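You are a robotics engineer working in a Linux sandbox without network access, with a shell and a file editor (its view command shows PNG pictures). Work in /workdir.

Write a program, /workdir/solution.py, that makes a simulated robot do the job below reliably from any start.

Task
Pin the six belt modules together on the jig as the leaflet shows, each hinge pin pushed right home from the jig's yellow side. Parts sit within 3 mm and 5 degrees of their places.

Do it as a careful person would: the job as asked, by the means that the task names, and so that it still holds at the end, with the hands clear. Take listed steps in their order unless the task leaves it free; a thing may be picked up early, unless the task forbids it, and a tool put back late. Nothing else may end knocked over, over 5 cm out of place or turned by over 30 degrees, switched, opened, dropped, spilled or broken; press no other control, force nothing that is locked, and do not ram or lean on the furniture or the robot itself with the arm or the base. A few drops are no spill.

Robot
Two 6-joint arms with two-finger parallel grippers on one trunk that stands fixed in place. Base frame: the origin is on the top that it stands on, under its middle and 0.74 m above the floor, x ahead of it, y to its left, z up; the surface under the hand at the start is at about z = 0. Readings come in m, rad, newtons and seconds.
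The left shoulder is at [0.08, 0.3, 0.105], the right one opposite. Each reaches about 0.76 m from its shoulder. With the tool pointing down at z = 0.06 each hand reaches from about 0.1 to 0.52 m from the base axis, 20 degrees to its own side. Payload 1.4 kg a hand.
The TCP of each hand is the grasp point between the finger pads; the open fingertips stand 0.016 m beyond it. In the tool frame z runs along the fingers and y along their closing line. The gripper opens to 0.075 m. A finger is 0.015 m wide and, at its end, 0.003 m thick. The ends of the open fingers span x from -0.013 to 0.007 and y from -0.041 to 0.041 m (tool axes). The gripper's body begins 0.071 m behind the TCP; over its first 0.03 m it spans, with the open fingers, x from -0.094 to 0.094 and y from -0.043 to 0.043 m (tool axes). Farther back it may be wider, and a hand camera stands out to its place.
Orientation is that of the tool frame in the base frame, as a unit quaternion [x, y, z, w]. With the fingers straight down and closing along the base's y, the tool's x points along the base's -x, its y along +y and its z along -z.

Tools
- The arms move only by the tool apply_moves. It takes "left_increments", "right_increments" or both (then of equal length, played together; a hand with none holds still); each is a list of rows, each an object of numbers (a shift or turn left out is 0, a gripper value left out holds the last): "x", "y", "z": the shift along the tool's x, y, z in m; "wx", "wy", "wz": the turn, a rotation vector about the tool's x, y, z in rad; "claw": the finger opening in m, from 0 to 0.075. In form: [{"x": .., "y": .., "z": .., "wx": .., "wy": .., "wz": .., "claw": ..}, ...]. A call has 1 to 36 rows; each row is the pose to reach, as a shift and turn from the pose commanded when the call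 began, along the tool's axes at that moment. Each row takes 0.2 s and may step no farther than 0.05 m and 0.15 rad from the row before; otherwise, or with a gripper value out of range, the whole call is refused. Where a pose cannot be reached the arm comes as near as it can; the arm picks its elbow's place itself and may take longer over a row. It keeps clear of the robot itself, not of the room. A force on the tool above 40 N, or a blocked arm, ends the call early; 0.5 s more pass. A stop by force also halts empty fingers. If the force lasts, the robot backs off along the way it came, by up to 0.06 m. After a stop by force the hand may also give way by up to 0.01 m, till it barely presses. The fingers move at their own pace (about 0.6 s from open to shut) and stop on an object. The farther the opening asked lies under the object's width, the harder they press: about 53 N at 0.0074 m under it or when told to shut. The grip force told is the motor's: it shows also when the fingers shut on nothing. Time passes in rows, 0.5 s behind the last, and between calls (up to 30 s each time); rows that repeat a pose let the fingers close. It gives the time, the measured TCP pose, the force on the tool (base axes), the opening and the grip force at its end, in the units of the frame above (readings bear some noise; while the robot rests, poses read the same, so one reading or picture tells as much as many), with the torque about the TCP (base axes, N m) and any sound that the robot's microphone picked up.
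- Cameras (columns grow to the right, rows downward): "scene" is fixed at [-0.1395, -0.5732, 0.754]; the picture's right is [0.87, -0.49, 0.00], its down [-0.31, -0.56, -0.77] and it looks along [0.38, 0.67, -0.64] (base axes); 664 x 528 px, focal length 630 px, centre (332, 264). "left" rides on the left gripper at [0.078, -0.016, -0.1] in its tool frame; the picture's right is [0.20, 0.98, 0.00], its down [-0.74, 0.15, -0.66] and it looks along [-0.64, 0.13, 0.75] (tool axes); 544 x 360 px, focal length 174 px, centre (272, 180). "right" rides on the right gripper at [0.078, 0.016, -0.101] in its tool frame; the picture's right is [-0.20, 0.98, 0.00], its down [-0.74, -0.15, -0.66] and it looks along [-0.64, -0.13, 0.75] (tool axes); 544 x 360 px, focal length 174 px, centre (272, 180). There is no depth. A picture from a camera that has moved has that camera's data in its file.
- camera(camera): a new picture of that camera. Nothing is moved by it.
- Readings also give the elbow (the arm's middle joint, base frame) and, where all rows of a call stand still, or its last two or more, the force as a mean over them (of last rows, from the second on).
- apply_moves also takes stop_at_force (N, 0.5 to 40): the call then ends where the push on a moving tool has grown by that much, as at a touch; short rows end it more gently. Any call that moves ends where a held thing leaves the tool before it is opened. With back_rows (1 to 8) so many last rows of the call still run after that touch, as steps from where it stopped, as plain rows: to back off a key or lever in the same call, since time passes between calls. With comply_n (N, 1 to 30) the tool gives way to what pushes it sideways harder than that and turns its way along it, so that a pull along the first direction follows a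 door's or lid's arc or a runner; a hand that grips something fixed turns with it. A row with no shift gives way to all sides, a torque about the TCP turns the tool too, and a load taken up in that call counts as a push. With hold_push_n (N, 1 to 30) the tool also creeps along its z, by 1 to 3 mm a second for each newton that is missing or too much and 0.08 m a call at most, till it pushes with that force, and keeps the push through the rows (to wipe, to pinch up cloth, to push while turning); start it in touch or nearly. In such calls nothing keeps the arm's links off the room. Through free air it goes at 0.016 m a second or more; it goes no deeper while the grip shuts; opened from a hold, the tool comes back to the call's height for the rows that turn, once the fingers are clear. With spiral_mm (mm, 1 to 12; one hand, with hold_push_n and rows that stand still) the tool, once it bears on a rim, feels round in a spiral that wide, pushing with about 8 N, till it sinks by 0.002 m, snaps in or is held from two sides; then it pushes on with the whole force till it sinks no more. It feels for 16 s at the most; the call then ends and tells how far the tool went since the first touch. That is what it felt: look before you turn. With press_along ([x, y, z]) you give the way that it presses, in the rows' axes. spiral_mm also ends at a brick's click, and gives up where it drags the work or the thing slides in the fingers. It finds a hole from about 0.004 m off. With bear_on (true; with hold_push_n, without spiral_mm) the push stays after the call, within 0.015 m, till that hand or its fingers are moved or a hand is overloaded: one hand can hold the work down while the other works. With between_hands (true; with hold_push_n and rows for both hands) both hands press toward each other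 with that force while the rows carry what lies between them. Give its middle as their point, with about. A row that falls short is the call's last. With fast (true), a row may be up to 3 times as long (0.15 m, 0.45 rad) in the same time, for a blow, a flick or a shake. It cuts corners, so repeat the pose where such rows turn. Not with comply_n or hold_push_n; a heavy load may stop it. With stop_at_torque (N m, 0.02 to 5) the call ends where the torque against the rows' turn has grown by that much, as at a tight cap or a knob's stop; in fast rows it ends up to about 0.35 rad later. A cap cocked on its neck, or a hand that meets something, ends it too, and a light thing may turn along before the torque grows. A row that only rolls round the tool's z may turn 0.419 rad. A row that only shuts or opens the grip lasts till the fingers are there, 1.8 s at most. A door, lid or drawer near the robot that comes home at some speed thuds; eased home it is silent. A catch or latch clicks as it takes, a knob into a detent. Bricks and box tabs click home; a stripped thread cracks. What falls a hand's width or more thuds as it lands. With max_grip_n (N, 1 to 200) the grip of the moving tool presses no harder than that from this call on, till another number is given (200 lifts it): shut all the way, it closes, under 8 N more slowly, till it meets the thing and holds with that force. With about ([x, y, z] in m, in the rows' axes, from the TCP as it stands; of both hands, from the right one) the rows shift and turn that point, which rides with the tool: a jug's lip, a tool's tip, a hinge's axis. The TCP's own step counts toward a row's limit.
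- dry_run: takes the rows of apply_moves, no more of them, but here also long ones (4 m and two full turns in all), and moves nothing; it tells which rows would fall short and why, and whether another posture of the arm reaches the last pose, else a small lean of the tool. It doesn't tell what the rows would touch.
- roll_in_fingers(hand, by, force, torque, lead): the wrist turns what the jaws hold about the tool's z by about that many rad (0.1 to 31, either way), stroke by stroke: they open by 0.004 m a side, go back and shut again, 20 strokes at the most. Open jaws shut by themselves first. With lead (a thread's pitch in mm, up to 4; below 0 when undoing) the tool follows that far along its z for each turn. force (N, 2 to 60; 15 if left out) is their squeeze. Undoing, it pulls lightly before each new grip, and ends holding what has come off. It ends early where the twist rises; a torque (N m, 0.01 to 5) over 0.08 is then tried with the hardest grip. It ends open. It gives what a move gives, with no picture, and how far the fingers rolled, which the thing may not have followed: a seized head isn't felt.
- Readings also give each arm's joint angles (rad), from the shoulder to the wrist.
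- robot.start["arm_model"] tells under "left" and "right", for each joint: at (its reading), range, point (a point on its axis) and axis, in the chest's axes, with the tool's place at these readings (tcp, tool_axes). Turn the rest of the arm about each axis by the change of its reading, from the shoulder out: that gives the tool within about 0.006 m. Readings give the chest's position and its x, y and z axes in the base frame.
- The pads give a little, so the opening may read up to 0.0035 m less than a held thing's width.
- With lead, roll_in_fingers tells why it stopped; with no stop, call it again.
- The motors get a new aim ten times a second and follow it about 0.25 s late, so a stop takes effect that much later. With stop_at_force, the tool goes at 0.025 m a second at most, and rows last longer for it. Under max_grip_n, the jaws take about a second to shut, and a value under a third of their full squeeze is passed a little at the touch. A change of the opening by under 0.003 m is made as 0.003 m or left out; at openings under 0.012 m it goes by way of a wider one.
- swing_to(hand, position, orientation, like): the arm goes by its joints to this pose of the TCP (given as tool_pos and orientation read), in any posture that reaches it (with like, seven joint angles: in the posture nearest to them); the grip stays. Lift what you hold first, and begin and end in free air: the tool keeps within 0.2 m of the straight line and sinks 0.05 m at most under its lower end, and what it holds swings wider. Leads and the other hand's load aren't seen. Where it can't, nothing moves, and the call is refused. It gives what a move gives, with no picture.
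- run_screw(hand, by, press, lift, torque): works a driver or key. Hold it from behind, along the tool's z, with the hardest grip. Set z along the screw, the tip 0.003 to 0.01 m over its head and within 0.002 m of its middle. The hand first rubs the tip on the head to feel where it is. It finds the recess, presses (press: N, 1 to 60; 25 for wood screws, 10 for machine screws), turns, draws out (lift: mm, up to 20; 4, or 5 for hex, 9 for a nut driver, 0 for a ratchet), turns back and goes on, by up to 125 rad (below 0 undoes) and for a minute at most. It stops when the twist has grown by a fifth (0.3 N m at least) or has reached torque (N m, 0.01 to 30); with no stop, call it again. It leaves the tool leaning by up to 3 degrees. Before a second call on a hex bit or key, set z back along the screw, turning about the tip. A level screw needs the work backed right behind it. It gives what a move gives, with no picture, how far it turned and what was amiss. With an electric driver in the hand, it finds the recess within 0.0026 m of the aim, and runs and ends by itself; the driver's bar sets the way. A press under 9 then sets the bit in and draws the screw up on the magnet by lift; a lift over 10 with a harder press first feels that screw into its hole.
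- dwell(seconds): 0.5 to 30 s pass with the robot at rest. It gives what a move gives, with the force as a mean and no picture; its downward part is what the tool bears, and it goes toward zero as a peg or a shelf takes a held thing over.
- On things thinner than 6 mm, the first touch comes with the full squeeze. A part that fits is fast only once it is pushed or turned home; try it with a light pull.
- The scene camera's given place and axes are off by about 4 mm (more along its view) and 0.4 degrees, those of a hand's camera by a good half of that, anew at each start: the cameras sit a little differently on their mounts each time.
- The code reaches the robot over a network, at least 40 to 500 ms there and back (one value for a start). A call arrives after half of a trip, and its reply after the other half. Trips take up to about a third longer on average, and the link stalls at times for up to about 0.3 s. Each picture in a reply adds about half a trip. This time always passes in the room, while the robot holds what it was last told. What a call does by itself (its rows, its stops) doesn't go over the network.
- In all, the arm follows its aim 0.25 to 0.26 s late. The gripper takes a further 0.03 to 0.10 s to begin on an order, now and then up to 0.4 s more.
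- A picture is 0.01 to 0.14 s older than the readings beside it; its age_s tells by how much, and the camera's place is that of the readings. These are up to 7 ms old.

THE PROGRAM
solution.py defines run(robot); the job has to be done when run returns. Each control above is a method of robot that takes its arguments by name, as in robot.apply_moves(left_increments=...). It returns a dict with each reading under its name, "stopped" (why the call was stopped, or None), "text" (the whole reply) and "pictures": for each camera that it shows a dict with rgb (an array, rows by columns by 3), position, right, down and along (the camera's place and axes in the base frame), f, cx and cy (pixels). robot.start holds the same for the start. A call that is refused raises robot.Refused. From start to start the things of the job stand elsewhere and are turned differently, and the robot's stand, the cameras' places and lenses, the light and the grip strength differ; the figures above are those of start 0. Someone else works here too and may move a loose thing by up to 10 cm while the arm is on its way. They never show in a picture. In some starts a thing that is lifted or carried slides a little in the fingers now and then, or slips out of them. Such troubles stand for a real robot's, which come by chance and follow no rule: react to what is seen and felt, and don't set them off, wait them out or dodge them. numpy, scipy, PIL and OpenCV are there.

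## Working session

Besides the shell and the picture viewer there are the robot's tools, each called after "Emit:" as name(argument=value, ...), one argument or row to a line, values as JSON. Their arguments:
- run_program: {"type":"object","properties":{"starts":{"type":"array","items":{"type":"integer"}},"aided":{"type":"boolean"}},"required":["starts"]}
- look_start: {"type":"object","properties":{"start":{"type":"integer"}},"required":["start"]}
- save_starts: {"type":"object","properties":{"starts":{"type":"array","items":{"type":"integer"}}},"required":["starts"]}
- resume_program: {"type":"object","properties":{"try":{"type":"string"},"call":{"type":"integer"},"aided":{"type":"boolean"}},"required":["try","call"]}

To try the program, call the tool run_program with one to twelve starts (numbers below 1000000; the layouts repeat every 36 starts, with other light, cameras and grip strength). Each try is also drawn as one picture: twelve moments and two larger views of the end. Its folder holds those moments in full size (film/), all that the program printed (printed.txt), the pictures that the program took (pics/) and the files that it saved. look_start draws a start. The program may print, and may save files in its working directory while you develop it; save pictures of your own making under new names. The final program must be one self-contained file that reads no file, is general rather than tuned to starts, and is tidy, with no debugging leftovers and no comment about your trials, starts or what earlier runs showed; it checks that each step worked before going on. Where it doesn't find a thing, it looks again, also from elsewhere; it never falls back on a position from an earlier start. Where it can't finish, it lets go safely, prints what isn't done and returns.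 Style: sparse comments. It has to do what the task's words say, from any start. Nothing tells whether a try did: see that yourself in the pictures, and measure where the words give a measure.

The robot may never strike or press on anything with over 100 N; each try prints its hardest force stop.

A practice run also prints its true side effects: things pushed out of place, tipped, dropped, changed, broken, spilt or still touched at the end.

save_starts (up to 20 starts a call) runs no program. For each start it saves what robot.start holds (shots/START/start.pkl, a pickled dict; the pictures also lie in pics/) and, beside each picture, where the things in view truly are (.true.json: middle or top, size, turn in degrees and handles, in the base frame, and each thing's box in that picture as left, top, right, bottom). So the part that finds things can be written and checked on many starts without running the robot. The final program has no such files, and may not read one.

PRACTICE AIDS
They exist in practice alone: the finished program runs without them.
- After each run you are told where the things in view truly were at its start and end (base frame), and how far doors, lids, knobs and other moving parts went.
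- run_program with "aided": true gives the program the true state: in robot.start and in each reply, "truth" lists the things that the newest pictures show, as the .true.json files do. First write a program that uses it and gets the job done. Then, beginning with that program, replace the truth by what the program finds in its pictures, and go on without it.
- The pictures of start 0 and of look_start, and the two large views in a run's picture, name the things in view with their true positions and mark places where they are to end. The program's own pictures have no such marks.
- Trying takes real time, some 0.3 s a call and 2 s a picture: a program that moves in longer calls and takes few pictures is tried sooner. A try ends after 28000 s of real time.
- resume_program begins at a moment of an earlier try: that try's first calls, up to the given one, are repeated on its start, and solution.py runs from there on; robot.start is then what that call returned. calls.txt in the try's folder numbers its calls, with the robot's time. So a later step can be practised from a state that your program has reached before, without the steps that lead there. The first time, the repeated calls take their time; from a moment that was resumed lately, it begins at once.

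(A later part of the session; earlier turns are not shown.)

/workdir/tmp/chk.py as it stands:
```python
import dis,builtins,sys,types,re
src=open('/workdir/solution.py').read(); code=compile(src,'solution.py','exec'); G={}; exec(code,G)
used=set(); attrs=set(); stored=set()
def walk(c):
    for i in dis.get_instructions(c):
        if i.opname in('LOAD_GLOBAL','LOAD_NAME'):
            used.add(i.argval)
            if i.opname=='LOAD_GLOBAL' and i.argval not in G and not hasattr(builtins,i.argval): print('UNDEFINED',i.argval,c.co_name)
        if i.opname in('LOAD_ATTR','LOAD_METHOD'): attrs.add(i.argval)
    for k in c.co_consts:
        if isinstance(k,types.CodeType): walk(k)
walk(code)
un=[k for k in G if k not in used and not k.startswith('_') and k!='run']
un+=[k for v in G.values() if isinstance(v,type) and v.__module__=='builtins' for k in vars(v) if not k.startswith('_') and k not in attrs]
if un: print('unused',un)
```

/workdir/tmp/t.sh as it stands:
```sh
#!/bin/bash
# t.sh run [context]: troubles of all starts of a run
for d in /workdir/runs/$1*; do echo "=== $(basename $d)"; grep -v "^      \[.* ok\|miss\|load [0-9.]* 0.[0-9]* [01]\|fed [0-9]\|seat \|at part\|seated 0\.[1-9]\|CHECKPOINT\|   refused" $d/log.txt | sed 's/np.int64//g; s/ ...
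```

```bash
cd /workdir && cat build.sh final.sh && wc -l src/* && bash tmp/t.sh 044 3 | head -150
```

```text
#!/bin/sh
cd /workdir; cat src/[a-x]_*.py src/y_dev.py src/z_run.py > solution.py; python -c "import ast;ast.parse(open('solution.py').read())"
python tmp/chk.py
#!/bin/sh
cd /workdir; cat src/final_head.txt src/[a-x]_*.py src/final_run.txt | grep -v '^ *log(\|^ *checkpoint(' > solution.py
python tmp/chk.py; grep -n 'log(\|checkpoint' solution.py | grep -v 'np.log'; awk 'length>140' solution.py | wc -l; wc -l solution.py
    69 src/a_head.py
    65 src/b_arm.py
   131 src/c_shapes.py
   116 src/d_belief.py
   291 src/e_view.py
   338 src/f_motion.py
     5 src/final_head.txt
    10 src/final_run.txt
   350 src/g_scene.py
   277 src/h_plan.py
   508 src/i_job.py
   104 src/y_dev.py
    14 src/z_run.py
  2278 total
=== 044_start496
   route right 0.25 0.0
      [152] 1 FAIL s0.00 
   seated 0.0 [-0.2 -0.  -0.  -0.1 -0.1  3.8]
TROUBLE module 6 is not on the jig a module is gone from its peg
=== 044_start505
=== 044_start506
   route left 0.25 0.0
      [130] 1 FAIL s0.00 
   seated 0.0 [-0.2  0.3 -0.  -1.   0.1 12.4]
TROUBLE module 6 is not on the jig a module is gone from its peg
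--
   route left 0.25 0.0
   route left 0 0.0
   route left 0.25 0.0
TROUBLE module 3 is not on the jig a module does not sit on its peg
--
   route left 0.25 0.0
   width 0.05
   load 0.54 0.83 7.76
TROUBLE module 3 is not on the jig a part is not in the fingers as it was
=== 044_start509
   route right 0.25 0.0
      [21] 1 FAIL s0.00 [0. 0. 0. 0. 0. 0.]
TROUBLE module 1 is not on the jig something is not where it was
--
   width 0.05
   route left 0.25 0.0
      [53] jig FAIL s0.00 [ 12.1  10.8  -8.3 -19.3   6.6   8.9]
TROUBLE module 2 is not on the jig a module is gone from its peg
=== 044_start510
   width 0.05
   route left 0.25 0.0
      [45] jig FAIL s0.00 [  6.3   5.2  -4.2 -21.4  -0.2   4. ]
TROUBLE module 2 is not on the jig a module is gone from its peg
--
   route right 0.25 0.24
      [148] 2 FAIL s0.00 [ 0. -0. -0. -0. -0. -0.]
TROUBLE module 5 is not on the jig something is not where it was
--
   route right 0.25 0.0
   width 0.01
   load 0.16 0.56 6.78
TROUBLE pin 3 is not home a part is not in the fingers as it was
=== 044_start513
   route left 0.25 0.0
      [140] 1 FAIL s0.00 
   seated 0.0 [ 0.6  0.2 -0.  -0.6  0.3 -4.6]
TROUBLE module 6 is not on the jig a module is gone from its peg
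=== 044_start514
   route left 0.25 0.18
   width 0.05
   route left 0.25 0.0
TROUBLE module 3 is not on the jig a module is gone from its peg
--
   route right 0.25 0.07
      [168] 1 FAIL s0.00 [-0. -0.  0. -0. -0.  0.]
TROUBLE module 6 is not on the jig something is not where it was
--
   route right 0.25 0.0
   width 0.01
   load 0.47 0.67 2.93
TROUBLE pin 4 is not home a part is not in the fingers as it was
=== 044_start526
   route left 0.25 0.05
   width 0.05
   route left 0.25 0.0
TROUBLE module 3 is not on the jig a module is gone from its peg
```

```bash
cd /workdir && cat src/i_job.py
```

```text
# ---------------------------------------------------------------- the job

HOME = 1.5 * MM
PATIENCE = 10       # attempts at one step; each step that gets done gives the others two more
PADS = pose(FINGERTIP - 5 * MM * Z)


def squared(T, axis):
    """A part's pose in the hand after the pads have centred it and pressed one of its axes into line."""
    turn = np.cross(T[:3, axis], Y * np.sign(T[1, axis]))
    return pose(T[:3, 3] * [1, 0, 1], rot(turn) @ T[:3, :3])


class Job:
    def __init__(self, robot):
        self.scene = Scene(robot)
        self.planner = Planner(self.scene)
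        self.arms, self.jig, self.rack = self.scene.arms, self.scene.jig, self.scene.rack
        self.pushes = collections.Counter()
        self.unsure = set()     # parts whose pose between the pads is not to be trusted

    def travel(self, arm, T, claw=None):
        self.scene.make_way(arm)
        arm.travel(T, claw)

    # -- looking

    def look(self, arm, needed=None):
        """Takes a picture and fits the fixtures in view, a body that has to be seen and the load."""
        scene = self.scene
        view = scene.view(arm)
        for body in dict.fromkeys((self.jig, self.rack, needed or self.jig)):
            if body is needed:
                self.follow(view, body)
            elif scene.shown(view, body) > .3:
                scene.fit(view, body)
        if needed is self.jig:
            self.check_belt(view)
        if arm.load:
            self.check_load(arm, view)
        return view

    def follow(self, view, body):
        """Fits a body that has to be seen; a poor fit is tried again with more doubt."""
        scene, prior = self.scene, self.scene.save()
        score = scene.fit(view, body, .45)
        if score < .62:
            first = scene.save()
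            scene.restore(prior)
            if body.kind in HANDLING:
                body.doubt(spread(4 * MM, 0, 0, .1))
            else:
                view.camera.parent.play.doubt(2 * PLAY)
            if not scene.fit(view, body, max(.45, score + .06), 1000):
                scene.restore(first)
                if not score:
                    body.present = body.kind not in HANDLING
                    raise Trouble("something is not where it was")

    def check_belt(self, view):
        scene = self.scene
        for module in scene.modules:
            if module.present and module.parent is self.jig and scene.shown(view, module) > .6 and scene.matches(view, module) < .3:
                module.present = False
                raise Trouble("a module is gone from its peg")

    def check_load(self, arm, view):
        """Follows a part that has slid or swung between the pads."""
        scene, load = self.scene, arm.load
        if arm.width < MM:
            raise Trouble("a part slipped out of the fingers")
        if scene.screened(view, load) > .3:
            return
        is_pin, across = load.kind == ORANGE, abs(load.value[1, :3])
        least, sigma = .35 if is_pin else .5, np.r_[4 * MM * (1 - across), .15 * across]
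        marks = np.array([HEAD_MIDDLE * X, PIN_NECK * X]) if is_pin else load.shape.corners
        saved, before = scene.save(), view.project(carry(load.pose, marks))
        stayed = scene.fit(view, load, 0, 0)
        scene.restore(saved)
        load.doubt(sigma)
        found = scene.fit(view, load, least, 800)
        slid = norm(view.project(carry(load.pose, marks)) - before).mean()
        log('   load', round(stayed, 2), round(found, 2), round(slid, 2))
        if found:
            unmoved = slid < 2.2 or found < stayed + .15 * is_pin
        else:
            unmoved = not is_pin and scene.matches(view, load) > .45
        if unmoved:
            scene.restore(saved)
            if not is_pin:
                scene.fit(view, load, least, 0)
            return
        if not found:
            guesses = [(view, PADS @ turned(swing * Y) @ inv(PADS) @ load.value) for swing in degrees(-60, 60, 15)]
            scene.best(load, guesses, sigma * [.5, .5, .5, 1, 1, 1], least)
            log('   swung', gap(saved[1][scene.unknowns.index(load)]['value'], load.value) * 1e3)
        if load not in self.unsure and (is_pin or not found or slid > 6):
            self.unsure.add(load)
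            raise Trouble("a part is not in the fingers as it was")

    def aim(self, arm, target, body, tolerance, turn=.012, point=np.zeros(3)):
        """Brings a point of the tool to where it is at a pose that depends on what is seen."""
        for _ in range(6):
            arm.slide(target(), settle=True)
            view = self.look(arm, body)
            miss = gap(arm.pose @ pose(point), target() @ pose(point))
            log('   miss', miss * 1e3)
            if (abs(miss[:3]) < tolerance).all() and norm(miss[3:]) < turn:
                break
        return view

    def observe(self, place, earlier=()):
        """A hand's picture of a place from close by, from another side than the earlier eyes."""
        tools, prices = pose(place) @ OUTLOOKS[0], OUTLOOKS[1]
        for eye in earlier:
            prices = prices + 3 * ramp(norm(carry(tools, MOUNT[:3, 3]) - eye), .14, .04)
        _, arm, k = self.planner.single([(tools, OPEN)], prices)
        if arm is None:
            raise Trouble("no hand can look there")
        self.travel(arm, tools[k], None if arm.load else OPEN)
        return self.look(arm)

    # -- taking and leaving

    def take(self, plan):
        part, arm = plan.part, plan.arm
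        anchor, is_pin = part.parent or part, part.kind == ORANGE

        def tool():
            return part.pose @ plan.turn @ plan.grip

        def check(view):
            if part.parent and self.scene.matches(view, part) < .5:
                part.present = False
                raise Trouble("a pin is not where it was")

        if not part.parent:
            part.doubt(spread(2 * MM, 0, 0, .02))
        self.travel(arm, hover(tool()), plan.opening)
        check(self.look(arm, anchor))
        if is_pin:
            check(self.aim(arm, lambda: drawn(tool(), 18 * MM), anchor, 1.5 * MM, .02))
        else:
            self.aim(arm, lambda: raised(tool(), ABOVE), anchor, 3 * MM, .04)
        arm.slide(tool(), speed=.03 if is_pin else .06)
        short = norm(arm.trim(tool(), .8 * MM if is_pin else 1.5 * MM, 3))
        if short > 5 * MM:
            part.present = False
            raise Trouble("the fingers met something beside a part")
        if is_pin:
            view = self.look(arm, part.parent)
            check(view)
            if not part.parent:
                self.scene.fit(view, part, .5)
        log('   at part', gap(arm.pose, tool()) * 1e3)
        self.close_on(part, arm, plan)

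    def close_on(self, part, arm, plan):
        before, axis = arm.pose, abs(plan.grip[:2, 1]).argmax()
        sigma = np.r_[1.5 * MM - 1.1 * MM * np.eye(3)[axis], .006 + .024 * np.eye(3)[axis]]
        askew = part.kind != ORANGE and plan.turn[0, 0] < .99
        if part.kind == ORANGE:
            sigma = [.8 * MM, .2 * MM, .8 * MM, 0, .01, .004]
        arm.grip(0.0)
        log('   width', arm.width)
        if not -3.8 * MM < arm.width - plan.width < 5 * MM * askew:
            part.present = False
            raise Trouble("the fingers did not close on the part")
        self.unsure.discard(part)
        propped = part.kind == ORANGE and not part.parent and part.place[2] > 5.5 * MM
        if askew or propped:
            self.unsure.add(part)
        part.put(squared(inv(nudged(before, gap(before, arm.pose) / 2)) @ part.pose @ plan.turn, axis), sigma, arm)

    def release(self, arm, part, T, sigma, parent=None):
        here = arm.pose
        part.put(T, sigma, parent)
        self.unsure.discard(part)
        arm.grip(min(arm.width + 14 * MM, 68 * MM))
        arm.withdraw(raised(here, ABOVE), hover(here))

    def set_down(self, arm, part, site, lean):
        leans = HANDLING[part.kind].leans
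        self.travel(arm, hover(site @ leans[lean] @ inv(part.value)))
        self.look(arm)
        tool = afloat(raised(site @ leans[lean] @ inv(part.value), -MM), .5 * MM)
        arm.slide(raised(tool, ABOVE), tool, speed=.04)
        arm.trim(tool, [1, 1, MM], 2)
        self.release(arm, part, site @ leans[0], [3 * MM, 5 * MM, .1 * MM, .001, .002, .08])

    def free_hands(self, but=()):
        for arm in self.arms:
            if arm.load and arm.load not in but:
                self.set_down(arm, arm.load, *self.planner.resting_place(arm.load))

    def bring(self, parts, giving):
        """Takes one of the parts in hand; gives the plan, or None if the part needs another grip."""
        self.free_hands(parts)
        plan = self.planner.carry_plan(parts, giving, self.unsure)
        if plan.part.parent is not plan.arm:
            self.take(plan)
            plan.arm.withdraw(raised(plan.arm.pose, ABOVE), hover(plan.arm.pose))
            self.look(plan.arm)
        if plan.site is not None:
            self.set_down(plan.arm, plan.part, plan.site, plan.variant)
        elif plan.part not in self.unsure:
            return plan

    # -- modules

    def place_module(self, number):
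        loose = [m for m in self.scene.modules if m.kind == BELT[number] and m.present and m.parent is not self.jig]
        if not loose:
            raise Trouble("no module of this kind is to be seen")
        goals = self.jig.pose @ seat(number) @ FLIPS
        plan = self.bring(loose, lambda grips: self.planner.at_rest(loose[0], goals[:, None] @ grips))
        if plan:
            self.seat_module(plan.arm, plan.part, number, FLIPS[plan.variant])
            if all(module.parent is self.jig for module in self.scene.modules):
                self.inspect()

    def seat_module(self, arm, module, number, flip):
        def target(height, aside=0.0):
            return self.jig.pose @ pose([aside, 0, height]) @ seat(number) @ flip @ inv(module.value)

        higher = raised(hover(target(0)), 25 * MM)
        self.travel(arm, higher if arm.reaches(higher) else hover(target(0)))
        self.look(arm, self.jig)
        for aside in np.array([0, 0, .8, -.8]) * MM:
            self.aim(arm, lambda: target(ABOVE, aside), self.jig, np.array([.45, .7, 1.2]) * MM)
            for height in (8 * MM, -1.5 * MM):
                arm.slide(target(height, aside), speed=.02)
                short = -arm.trim(target(height, aside), [1, 1, 2.7 * MM], 2)[2]
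                log('   seat', height, gap(arm.pose, target(height)) * 1e3)
                if short > 4 * MM:
                    break
            else:
                self.release(arm, module, seat(number), SEATED, self.jig)
                return self.check_seat(self.look(arm, self.jig), module, number)
            arm.slide(target(ABOVE, aside))
            module.doubt(spread(MM, MM, .015, .015))
            arm.play.doubt(2 * PLAY)
            self.look(arm, self.jig)
        self.unsure.add(module)
        raise Trouble("a module does not go down on its peg")

    def check_seat(self, view, module, number):
        saved = self.scene.save()
        module.doubt(spread(2 * MM, 3 * MM, .08, .05))
        found = self.scene.fit(view, module, .5, 600)
        off = gap(seat(number), module.value)
        log('   seated', found, off * 1e3)
        if norm(off[:3]) > 4 * MM or norm(off[3:]) > .11:
            module.put(module.pose, spread(MM, MM, .03, .03))
            raise Trouble("a module does not sit on its peg")
        self.scene.restore(saved)
        if not found:
            module.present = False
            raise Trouble("a module is gone from its peg")

    # -- pins

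    def pin_hinge(self, number):
        scene, planner = self.scene, self.planner
        pin = scene.on_jig(scene.pins, HINGES[number])
        if pin is None:
            loose = [p for p in scene.pins if p.present and p.parent is not self.jig]
            if not loose:
                raise Trouble("no pin is to be seen")
            prices = np.array([3 * ((out - LET_GO[0]) / (13 * MM)) ** 3 + planner.pushing(number, out)[0] / 2 for out in LET_GO])
            if number == 0 or not scene.on_jig(scene.pins, HINGES[number - 1]):
                prices[LET_GO > TIPPING] = np.inf
            plan = self.bring(loose, lambda grips: planner.feeding(number, grips, prices))
            if not plan:
                return
            pin, (depth, roll) = plan.part, divmod(plan.variant, len(ROLLS[0]))
            self.feed_pin(plan.arm, pin, number, ROLLS[0][roll], LET_GO[depth])
        else:
            self.free_hands()
            if norm(scene.stray(pin, number)) > 7 * MM:
                self.right_pin(pin, number)
        self.push_pin(pin, number)

    def feeder(self, pin, number, roll, aside=0.0):
        """The tool's pose as a function of how far out a held pin is."""
        return lambda out: raised(self.scene.hinge(number, out), aside) @ roll @ inv(pin.value)

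    def feed_pin(self, arm, pin, number, roll, depth):
        start = self.scene.run_up(number)
        self.travel(arm, self.feeder(pin, number, roll, ABOVE)(start))
        self.look(arm, self.jig)
        for aside in np.array([0, 0, 1.8, -1.8]) * MM:
            target = self.feeder(pin, number, roll, aside)
            tip = carry(pin.value, PIN_HALF * X)
            self.aim(arm, lambda: target(start), self.jig, np.array([1.5, .7, .7]) * MM, .015, tip)
            if self.drive_pin(arm, pin, number, target, depth):
                return
            if pin in self.unsure or arm.width < MM:
                break
        self.unsure.add(pin)
        raise Trouble("a pin does not find its hole")

    def right_pin(self, pin, number):
        plan, out = self.planner.righting(pin, number), self.scene.out(pin, number)
        pin.doubt([3 * MM, 2 * MM, 3 * MM, 0, .05, .03])
        self.take(plan)
        target = self.feeder(pin, number, plan.turn)
        with contextlib.suppress(Trouble):
            plan.arm.slide(target(out), speed=.015)
            self.look(plan.arm, self.jig)
        if not self.drive_pin(plan.arm, pin, number, target, min(LET_GO[1], out - MM)):
            raise Trouble("a pin does not go further in")

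    def drive_pin(self, arm, pin, number, target, depth):
        """Feeds a held pin along its hinge and lets go. Where it sticks too early, it is drawn out again."""
        scene, inward = self.scene, self.jig.pose[:3, 0]
        with contextlib.suppress(Trouble):
            for _ in range(3):
                start = scene.out(pin, number)
                for out in np.linspace(start, depth, max(round((start - depth) / (4 * MM)), 1) + 1)[1:]:
                    arm.inch(target(out))
                    if out + 3 * MM < scene.out(pin, number) < ENTRY - 8 * MM:
                        arm.press(target(out), 3 * inward)
                    log('   fed', round(out * 1e3), gap(pin.pose @ pose(PIN_HALF * X), scene.hinge(number, out) @ pose(PIN_HALF * X))[:3] * 1e3)
                    if scene.out(pin, number) > out + 4 * MM:
                        break
                self.look(arm, self.jig)
                log('   fed to', scene.out(pin, number) * 1e3)
                if not max(depth + .5 * MM, 33 * MM) < scene.out(pin, number) < 42 * MM:
                    break
        if scene.out(pin, number) > max(TIPPING, depth + 2 * MM) or not all(module.present for module in scene.modules):
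            with contextlib.suppress(Trouble):
                arm.slide(pose((scene.out(pin, number) - scene.run_up(number)) * inward) @ arm.pose, speed=.03)
        if arm.width < MM or scene.out(pin, number) > ENTRY - 6 * MM:
            return False
        here = arm.pose
        scene.hang(pin, number, scene.out(pin, number))
        self.unsure.discard(pin)
        arm.grip(max(arm.width + 8 * MM, 14 * MM))
        arm.withdraw(drawn(here, 14 * MM), raised(drawn(here, 14 * MM), 20 * MM))
        self.check_pin(self.look(arm, self.jig), pin, number)
        return True

    def check_pin(self, view, pin, number):
        """Measures how far a pin stands out of its hinge."""
        scene = self.scene
        pin.doubt([3 * MM, 0, 0, 0, 0, 0])
        scene.fit(view, pin, .3, 400)
        log('   pin out', scene.out(pin, number) * 1e3, scene.matches(view, pin), scene.stray(pin, number) * 1e3)
        if scene.matches(view, pin) < .5:
            pin.present = False
            raise Trouble("a pin is not in its hinge")

    def push_pin(self, pin, number):
        scene = self.scene
        cost, arm, k = self.planner.pushing(number, scene.out(pin, number), [pin])
        if arm is None:
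            raise NoWay("no hand can get behind a pin")
        log('PUSH', number, arm.hand, round(cost, 2), 'lean', k // 44 * 10 - 30, 'roll', k // 4 % 11 * 15 - 75, 'yaw', k % 4 * 90)
        start = max(scene.out(pin, number), MM) + 4 * MM

        def tool(out):
            return pose(scene.stray(pin, number) * min(out / (start - 4 * MM), 1) ** 2) @ scene.hinge(number, out) @ PUSHERS[0][k]

        self.travel(arm, raised(tool(start), ABOVE), 0.0)
        self.look(arm, self.jig)
        self.aim(arm, lambda: tool(start), self.jig, 1.2 * MM, .03)
        for out in np.linspace(start, 0, int(start / (4 * MM)) + 2)[1:]:
            arm.inch(tool(out))
        log('   pushed', gap(arm.pose, tool(0)) * 1e3)
        arm.press(arm.pose, min(8 + 3 * self.pushes[pin], 17) * self.jig.pose[:3, 0])
        self.pushes[pin] += 1
        out = max(gap(arm.pose, tool(0))[:3] @ self.jig.pose[:3, 0], 0)
        scene.hang(pin, number, out)
        pin.doubt([out / 2, 0, 0, 0, 0, 0])
        back = tool(out + 5 * MM)
        arm.withdraw(back, raised(back, ABOVE))
        with contextlib.suppress(Trouble):
            arm.withdraw(raised(back, 2 * ABOVE))
            arm.grip(45 * MM)
        self.check_pin(self.look(arm, self.jig), pin, number)
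        if scene.out(pin, number) > HOME:
            raise Trouble("a pin does not go home")

    # -- the whole

    def todo(self):
        """The open steps, in the leaflet's order; pins only once all modules are on."""
        scene = self.scene
        steps = [(f"module {n + 1} is not on the jig", self.place_module, n)
                 for n, y in enumerate(PEGS) if not scene.on_jig(scene.modules, y)]
        unfinished = bool(steps)
        for n in np.argsort([norm(carry(self.jig.pose, y * Y) - BASES).min() for y in HINGES]):
            pin = scene.on_jig(scene.pins, HINGES[n])
            if unfinished or pin is None or scene.out(pin, n) > HOME:
                steps.append((f"pin {n + 1} is not home", None if unfinished else self.pin_hinge, n))
        return steps

    def inspect(self):
        """Looks over every module on the jig and every pin in it."""
        scene = self.scene
        for numbers in ((0, 1), (2, 3), (4, 5)):
            view = self.observe(carry(self.jig.pose, seat(numbers[0])[:3, 3] - [.01, HINGES[1] / 2, 0]))
            for n in numbers:
                if module := scene.on_jig(scene.modules, PEGS[n]):
                    self.check_seat(view, module, n)
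                if n < len(HINGES) and (pin := scene.on_jig(scene.pins, HINGES[n])):
                    self.check_pin(view, pin, n)

    def back_off(self, arm):
        """Takes a hand out of the work: straight up if it can, else along the fingers or away from the robot."""
        for way in (Z, Z, -arm.pose[:3, 2], Z + X / 2):
            if arm.pose[2, 3] > .085:
                return
            with contextlib.suppress(Trouble):
                if not arm.load and MM < arm.width < OPEN - 4 * MM:
                    arm.grip(min(arm.width + 9 * MM, OPEN))
                cramped = arm.room(arm.q[None], arm.width)[2, 0] < 12 * MM
                free = pose(4 * MM * X) @ arm.pose if cramped else drawn(arm.pose, 10 * MM)
                arm.withdraw(free, pose(way * (.095 - free[2, 3]) / max(way[2], .5)) @ free)

    def recover(self):
        for arm in self.arms:
            if (part := arm.load) and arm.width < MM:
                self.unsure.discard(part)
                part.put(part.pose, np.zeros(6))
                part.present = False
            self.back_off(arm)
        self.search()

    def examine(self, place):
        views = [self.observe(place)]
        if any(not pin.present for pin in self.scene.pins):
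            views += [self.observe(place, [views[0].camera.place]), self.scene.view()]
        self.scene.survey(views)

    def search(self):
        """Looks for whatever has gone astray: first where it last was, then all around."""
        scene = self.scene
        for part in scene.lost:
            if part.kind in HANDLING and part.place.any() and not part.present:
                with contextlib.suppress(Trouble):
                    self.examine(part.place * [1, 1, .3])
        for headings, reach in (((1.25, .5, -.25, -1.), 0.0), ((-.8, -1.4), 0.0), ((1.6, .9, .1, -.6, -1.4), .3)):
            if scene.lost:
                views = scene.look_around(headings, reach)
                for _, eye, ray in scene.stray_heads(views)[:2]:
                    if any(not pin.present for pin in scene.pins) and self.rack.present:
                        scene.now()
                        with contextlib.suppress(Trouble):
                            self.examine(eye + ray * (.02 - eye[2]) / ray[2])
                scene.now()

    def start(self):
        for arm in self.arms:
            arm.go([arm.q - [0, .15, 0, 0, 0, 0], lookout(arm.q[0])])
        self.search()
        if not (self.jig.present and self.rack.present):
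            raise Trouble("the jig or the pin rack is not to be seen")

    def work(self):
        self.start()
        attempts, failures, fewest = collections.Counter(), collections.Counter(), len(self.todo())

        def doable():
            return [(name, step, number) for name, step, number in self.todo() if step and attempts[name] < PATIENCE]

        while True:
            if len(self.todo()) < fewest:
                fewest = len(self.todo())
                for name in attempts:
                    attempts[name] = min(attempts[name], PATIENCE - 2)
            name, step, number = (doable() or [("the belt is not checked", None, None)])[0]
            checkpoint(self, name)
            attempts[name] += 1
            self.planner.unrest = .4 * failures[name]
            try:
                if step:
                    step(number)
                elif attempts[name] > 3:
                    break
                else:
                    self.inspect()
                    if not doable():
                        break
            except Trouble as why:
                log('TROUBLE', name, why)
                print(f"Setback while {name}: {why}.")
                failures[name] += 1
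                attempts[name] += 4 * isinstance(why, NoWay)
                with contextlib.suppress(Trouble):
                    self.recover()
                    if failures[name] == 3:
                        self.inspect()

    def finish(self):
        """Lays down whatever is still held, takes the hands away and tells what is left undone."""
        for arm in self.arms:
            with contextlib.suppress(Trouble):
                self.back_off(arm)
                if arm.load:
                    self.set_down(arm, arm.load, *self.planner.resting_place(arm.load))
            with contextlib.suppress(Trouble):
                arm.park()
        left = [name for name, _, _ in self.todo()]
        print("Not done: " + "; ".join(left) if left else "The belt is pinned.")
```

```bash
cd /workdir && grep -n "TROUBLE" runs/044_start506/log.txt && awk '/TROUBLE module 6/{f=1} f' runs/044_start506/log.txt | head -120; cat src/y_dev.py | head -110; cat src/final_head.txt src/final_run.txt
```

```text
230:TROUBLE module 6 is not on the jig a module is gone from its peg
304:TROUBLE module 3 is not on the jig a module does not sit on its peg
321:TROUBLE module 3 is not on the jig a part is not in the fingers as it was
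TROUBLE module 6 is not on the jig a module is gone from its peg
   route left 0 0.0
   route left 0.25 0.0
      [132] jig ok s0.84 [  4.8   7.6  -6.1 -20.   -9.9   5.7]
      [132] rack ok s0.85 [ 0.3  0.5 -0.4  0.3  0.3 -0.1]
   FOUND 1 [148.4  56.8   8. ] yaw 90 pitch 0 truth belt module [142.  53.   8.] -92.0 [0.0, 0.016]
CHECKPOINT module 3 is not on the jig 132
   route left 0 0.0
   route left 0 0.0
PLAN 1 [148.4  56.8   8. ] left 0.02 turn 1 grip 24 open 0.07100000000000001 variant 1 rest None []
   route left 0.25 0.0
      [134] jig ok s0.88 [-0.1  2.8  3.3 -0.   5.7 -1.8]
      [134] 1 ok s0.89 [ 0.1  0.1  0.1 -0.1  0.2  0.1]
      [136] jig ok s0.89 [-0.6  1.5 -0.2  0.2  3.5  0.3]
      [136] 1 ok s0.87 [-0.1  0.  -0.2  0.2 -0.2  0.1]
   miss [-0.1  0.7 -0.5  2.6  4.1  0.7]
   at part [ 0.7 -0.5  1.  -1.4 -3.  -1. ]
   width 0.054
      [140] jig ok s0.88 [ 2.2 -0.1  1.1 -0.  -0.7 -0.7]
      [140] 1 ok s0.78 
      [140] 1 ok s0.79 
   load 0.78 0.79 0.54
      [140] 1 ok s0.78 
   route left 0.25 0.0
      [142] jig ok s0.85 [ 1.7 -1.  -1.8  1.5 -1.8  0.4]
      [142] rack ok s0.86 [ 0.5  0.8 -0.4  0.2  0.6  0.1]
      [142] 1 ok s0.83 
      [142] 1 ok s0.83 
   load 0.83 0.83 0.17
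      [142] 1 ok s0.83 
      [144] jig ok s0.87 [-1.3 -0.4 -0.4  0.5  3.   0.6]
      [144] 1 ok s0.80 
      [144] 1 ok s0.79 
   load 0.8 0.79 0.11
      [144] 1 ok s0.80 
   miss [ 0.2 -0.7 -0.5 -2.1  1.1  0.8]
      [146] jig ok s0.85 [ 0.2 -0.   0.1 -0.1  0.1  0.2]
      [146] 1 ok s0.82 
      [146] 1 ok s0.81 
   load 0.82 0.81 0.08
      [146] 1 ok s0.82 
   miss [ 0.6  0.1 -0.1 -0.1 -2.2  0.6]
      [148] jig ok s0.85 [  7.   -0.6  -7.8 -14.3 -11.9   5.2]
      [148] 1 ok s0.82 
      [148] 1 ok s0.81 
   load 0.82 0.81 0.07
      [148] 1 ok s0.82 
   miss [-0.  -0.9  0.4 -0.2  2.6  1. ]
      [150] jig ok s0.86 [ 0.1 -0.2 -0.1  0.   0.1 -0.1]
      [150] 1 ok s0.80 
      [150] 1 ok s0.79 
   load 0.8 0.79 0.09
      [150] 1 ok s0.80 
   miss [-0.3  0.5  0.2 -0.5 -0.  -1.8]
   seat 0.008 [ 0.2 -0.3  0.4  1.7  1.1 -2.5]
   seat -0.0015 [ 0.1  0.1 -1.5 -2.7 -3.8 -0.3]
      [155] jig ok s0.87 [ 1.8 -0.2 -0.5  0.9 -2.4  0. ]
      [155] rack ok s0.85 [ 0.4  0.6 -0.5  0.4  0.5  0.2]
      [155] 1 ok s0.91 
   seated 0.9083838045382713 [ -0.4   0.2   0.7   1.3 -11.2   5.9]
   route left 0 0.0
   route left 0.25 0.0
      [157] jig ok s0.85 [  6.1   5.7  -2.8  -9.7 -12.6   5.1]
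      [157] rack ok s0.80 [ 0.3  0.3 -0.2 -0.   0.3  0.5]
      [157] 1 ok s0.93 
   seated 0.9345396346389523 [ -0.7   0.8   1.6 -20.7   6.7  -3.3]
      [157] 2 ok s0.85 
   seated 0.8502853872009128 [ 0.2 -0.8 -1.8  2.8  6.8 -2.8]
   route left 0 0.0
   route left 0.25 0.0
      [159] jig ok s0.81 [  1.8   1.   -3.4 -11.1 -10.5   5.8]
      [159] rack ok s0.82 [ 0.1  0.2 -0.1  0.   0.1  0.3]
      [159] 1 ok s0.79 
   seated 0.7865794306824087 [-0.8 -2.9  2.8 40.8  3.3  6.5]
TROUBLE module 3 is not on the jig a module does not sit on its peg
CHECKPOINT module 3 is not on the jig 159
   route left 0 0.0
   route left 0 0.0
PLAN 1 [260.   72.8  46. ] left 0.23 turn 1 grip 58 open 0.07100000000000001 variant 0 rest None []
   route left 0.25 0.0
      [161] jig ok s0.87 [-1.   0.  -0.  -2.6 -1.7  1.7]
      [161] 1 ok s0.71 [-0.   0.1 -0.   0.   0.  -0. ]
      [163] jig ok s0.84 [ 10.5   2.9 -10.8 -14.2  -7.3   6.7]
      [163] 1 ok s0.66 [-0.  -0.1  0.  -0.   0.1  0.1]
   miss [-0.7 -0.9 -0.  -5.   6.2  1.1]
   at part [-0.4  0.2 -1.   0.9  3.2 -0.9]
   width 0.0542
      [167] jig ok s0.82 [  6.1  -0.8  -7.3 -16.9 -20.5   1.4]
      [167] 1 ok s0.54 
      [167] 1 ok s0.83 
   load 0.54 0.83 7.76
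TROUBLE module 3 is not on the jig a part is not in the fingers as it was
CHECKPOINT module 3 is not on the jig 167
   route left 0 0.07
   route left 0 0.07
   route left 0 0.0
PLAN 1 [261.4  79.7 102.2] left 1.32 turn 0 grip 0 open [] variant 0 rest [150. -63.   0.] [(0, 0, 57), (0, 0, 57)]
   route left 0.25 0.07
      [169] jig ok s0.89 [-1.8  5.3  4.3 -0.1  7.8  0.6]
      [169] 1 ok s0.74 
      [169] 1 ok s0.77 
   load 0.74 0.77 0.52
      [169] 1 ok s0.74 
CHECKPOINT module 3 is not on the jig 174
   route left 0.25 0.05
   route right 0 0.0
   route right 0 0.0
PLAN 1 [150. -63.   8.] right 0.73 turn 1 grip 22 open 0.07100000000000001 variant 0 rest None []
   route right 0.25 0.0
      [179] jig ok s0.89 [-0.8  2.8  1.5 -0.9  4.8  0.7]
      [179] 1 ok s0.86 [ 0.1  0.2  0.2 -0.5  0.2 -0. ]
      [181] jig ok s0.89 [-0.5  0.5  0.5  0.4  3.6 -0.5]
      [181] 1 ok s0.81 [-0.1  0.5  0.1 -0.7  0.6 -0.4]
   miss [-0.1  0.7 -0.2  4.8  2.   2.5]
   at part [ 0.8 -0.2  0.4  0.3 -1.5  0.8]
   width 0.054
      [185] jig ok s0.90 [ 1.4  0.9  0.4 -0.4 -1.4 -1.9]
      [185] 1 ok s0.74 
      [185] 1 ok s0.73 
   load 0.74 0.73 0.71


# ---- development only
import pickle, time as _time
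np.set_printoptions(precision=1, suppress=True, linewidth=220)
USUAL = {h + k for h in SIDE for k in ('_tool_pos', '_width', '_orientation', '_joint angles', '_finger_force', '_elbow', '_torque', '_wrist_force', '_mean force', " joints allow a turn about the tool's z of")} | {'head pan, tilt', 'chest position', 'chest axes', 'truth', 'text', 'pictures', 'stopped', 'arm_model', 'taken', 'clock'}
class Recorder:
    def __init__(s, robot):
        s.robot, s.log, s.Refused = robot, [], robot.Refused
        s.start = robot.start; s.truth = robot.start.get('truth'); s.keep('start', {}, robot.start)
    def keep(s, name, k, r):
        r = dict(r)
        if r.get('truth'): s.truth = r['truth']
        if 'pictures' in r: r['pictures'] = {c: {**p, 'rgb': cv2.imencode('.png', p['rgb'])[1]} for c, p in r['pictures'].items()}
        s.log.append((name, k, r))
        if name != 'dry_run' and (r.get('stopped') or set(r) - USUAL): log('   !!', len(s.log) - 1 + s.offset, name, r.get('stopped'), {k: r[k] for k in set(r) - USUAL})
    def __getattr__(s, name):
        def call(**k):
            try: r = getattr(s.robot, name)(**k)
            except s.Refused as why:
                s.log.append(('refused ' + name, k, {'text': str(why)})); log('   !! refused', len(s.log) - 1 + s.offset, name, str(why)[:200]); raise
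            s.keep(name, k, r); return r
        return call
    def dump(s): pickle.dump(s.log, open('log.pkl', 'wb')); open('log.txt', 'w').write('\n'.join(LOG) + '\n')

def state_of(sc):
    ids = {id(x): i for i, x in enumerate(sc.unknowns + sc.arms)}
    return dict(cov=sc.cov.astype(np.float64), u=[(u.value, getattr(u, 'present', None), ids.get(id(getattr(u, 'parent', None)))) for u in sc.unknowns],
                arms=[(a.read, a.width, a.command, a.latest) for a in sc.arms], table={k: table_colour(v) for k, v in sc.samples.items()})
def set_state(sc, st):
    L = sc.unknowns + sc.arms; sc.cov = st['cov'].copy()
    for u, (v, p, par) in zip(sc.unknowns, st['u']):
        u.value = v
        if p is not None: u.present = p; u.parent = None if par is None else L[par]
    for a, s in zip(sc.arms, st['arms']): a.read, a.width, a.command, a.latest = s
    sc.samples = {k: [np.tile(v, (100, 100, 1))] * 4 for k, v in st['table'].items()}
_view = Scene.view
def _v(sc, arm=None):
    st = state_of(sc); v = _view(sc, arm)
    if hasattr(sc.robot, 'log') and isinstance(sc.robot, Recorder):
        sc.robot.log[-1][1]['state'] = st; v.n = len(sc.robot.log) - 1 + sc.robot.offset
    return v
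Scene.view = _v
Recorder.offset = 0
_fit = Scene.fit
def _f(sc, view, body, *a, **k):
    ok = _fit(sc, view, body, *a, **k); f = Fit.last
    log(f'      [{getattr(view, "n", "")}] {body.kind} {"ok" if ok else "FAIL"} s{ok:.2f}', f.step[view.camera.parent.play.slot] * 1e3 if view.camera.parent and body.parent is None else '')
    return ok
Scene.fit = _f
_run = Fit.run
def _r(f, *a, **k):
    Fit.last = f; return _run(f, *a, **k)
Fit.run = _r
LOG = []
def log(*a):
    LOG.append(' '.join(map(str, a)))
def checkpoint(job, name):
    r = job.scene.robot; n = len(r.log) - 1 + r.offset
    pickle.dump((n, state_of(job.scene)), open(f'ck_{n}.pkl', 'wb')); log('CHECKPOINT', name, n)
def resumed(robot, run, name):
    log = pickle.load(open(f'/workdir/runs/{run}/log.pkl', 'rb'))
    start = dict(log[0][2]); start['pictures'] = {c: {**p, 'rgb': cv2.imdecode(p['rgb'], 1)} for c, p in start['pictures'].items()}
    n, st = pickle.load(open(f'/workdir/runs/{run}/ck_{name}.pkl', 'rb'))[:2]
    class R:
        def __getattr__(s, k): return getattr(robot, k)
    r = R(); r.start = start
    rec = Recorder(r); rec.offset = n
    job = Job(rec); set_state(job.scene, st)
    return rec, job

DROP = None
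_withdraw, _dropped, _rng = Arm.withdraw, set(), np.random.default_rng()
def _w(arm, *poses):
    load = arm.load
    if DROP and load and id(load) not in _dropped and arm.pose[2, 3] < .05:
        _dropped.add(id(load))
        if _rng.random() < DROP[load.kind]:
            rows = arm.paced([arm.nearest(T) for T in arm.line(poses)], .06); k = _rng.integers(2, len(rows) - 1)
            arm.send(rows[:k]); log('DROP', load.kind, load.place * 1e3)
            try: arm.send(rows[k:], arm.width + 5 * MM)
            except Trouble: pass
            arm.send(rows[-1:] * 4, arm.width + 5 * MM); arm.grip(0.0)
            raise Trouble('dropped on purpose')
    return _withdraw(arm, *poses)
Arm.withdraw = _w
STEAL = .3
_seat = Job.seat_module
def _sm(job, arm, module, number, flip):
    if STEAL and not job.__dict__.get('stolen') and _rng.random() < STEAL + .1 * number:
        job.stolen = True
        job.set_down(arm, module, *job.planner.resting_place(module))
        module.put(seat(number), SEATED, job.jig); log('STOLEN', number); print('stolen', number)
        return
    _seat(job, arm, module, number, flip)
Job.seat_module = _sm
_survey = Scene.survey
def _s(sc, views):
    lost = sc.lost; _survey(sc, views)
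    for b in lost:
        if b.present and b.kind in HANDLING and len(sc.robot.log) > 30 and sc.robot.truth:
            t = min(sc.robot.truth, key=lambda t: norm(np.array(t['centre'][:2]) - b.place[:2]))
            log('   FOUND', b.kind, b.place * 1e3, 'yaw %.0f pitch %.0f' % (np.degrees(np.arctan2(b.pose[1, 0], b.pose[0, 0])) - 90, np.degrees(np.arcsin(b.pose[2, 0]))), 'truth', t['name'], np.array(t['centre']) * 1e3, t['yaw'], t.get('foot_top_z'))
Scene.survey = _s
"""Pins six belt modules together on a jig.

Shapes of the parts are fitted to the cameras' pictures, which also tells how far the arms stand from their readings.
Each step is planned among the known things, steered by the hand's camera and checked before the next one.
"""


def run(robot):
    job = Job(robot)
    try:
        job.work()
    except Trouble as why:
        print(f"Stopped: {why}.")
    finally:
        job.finish()
```

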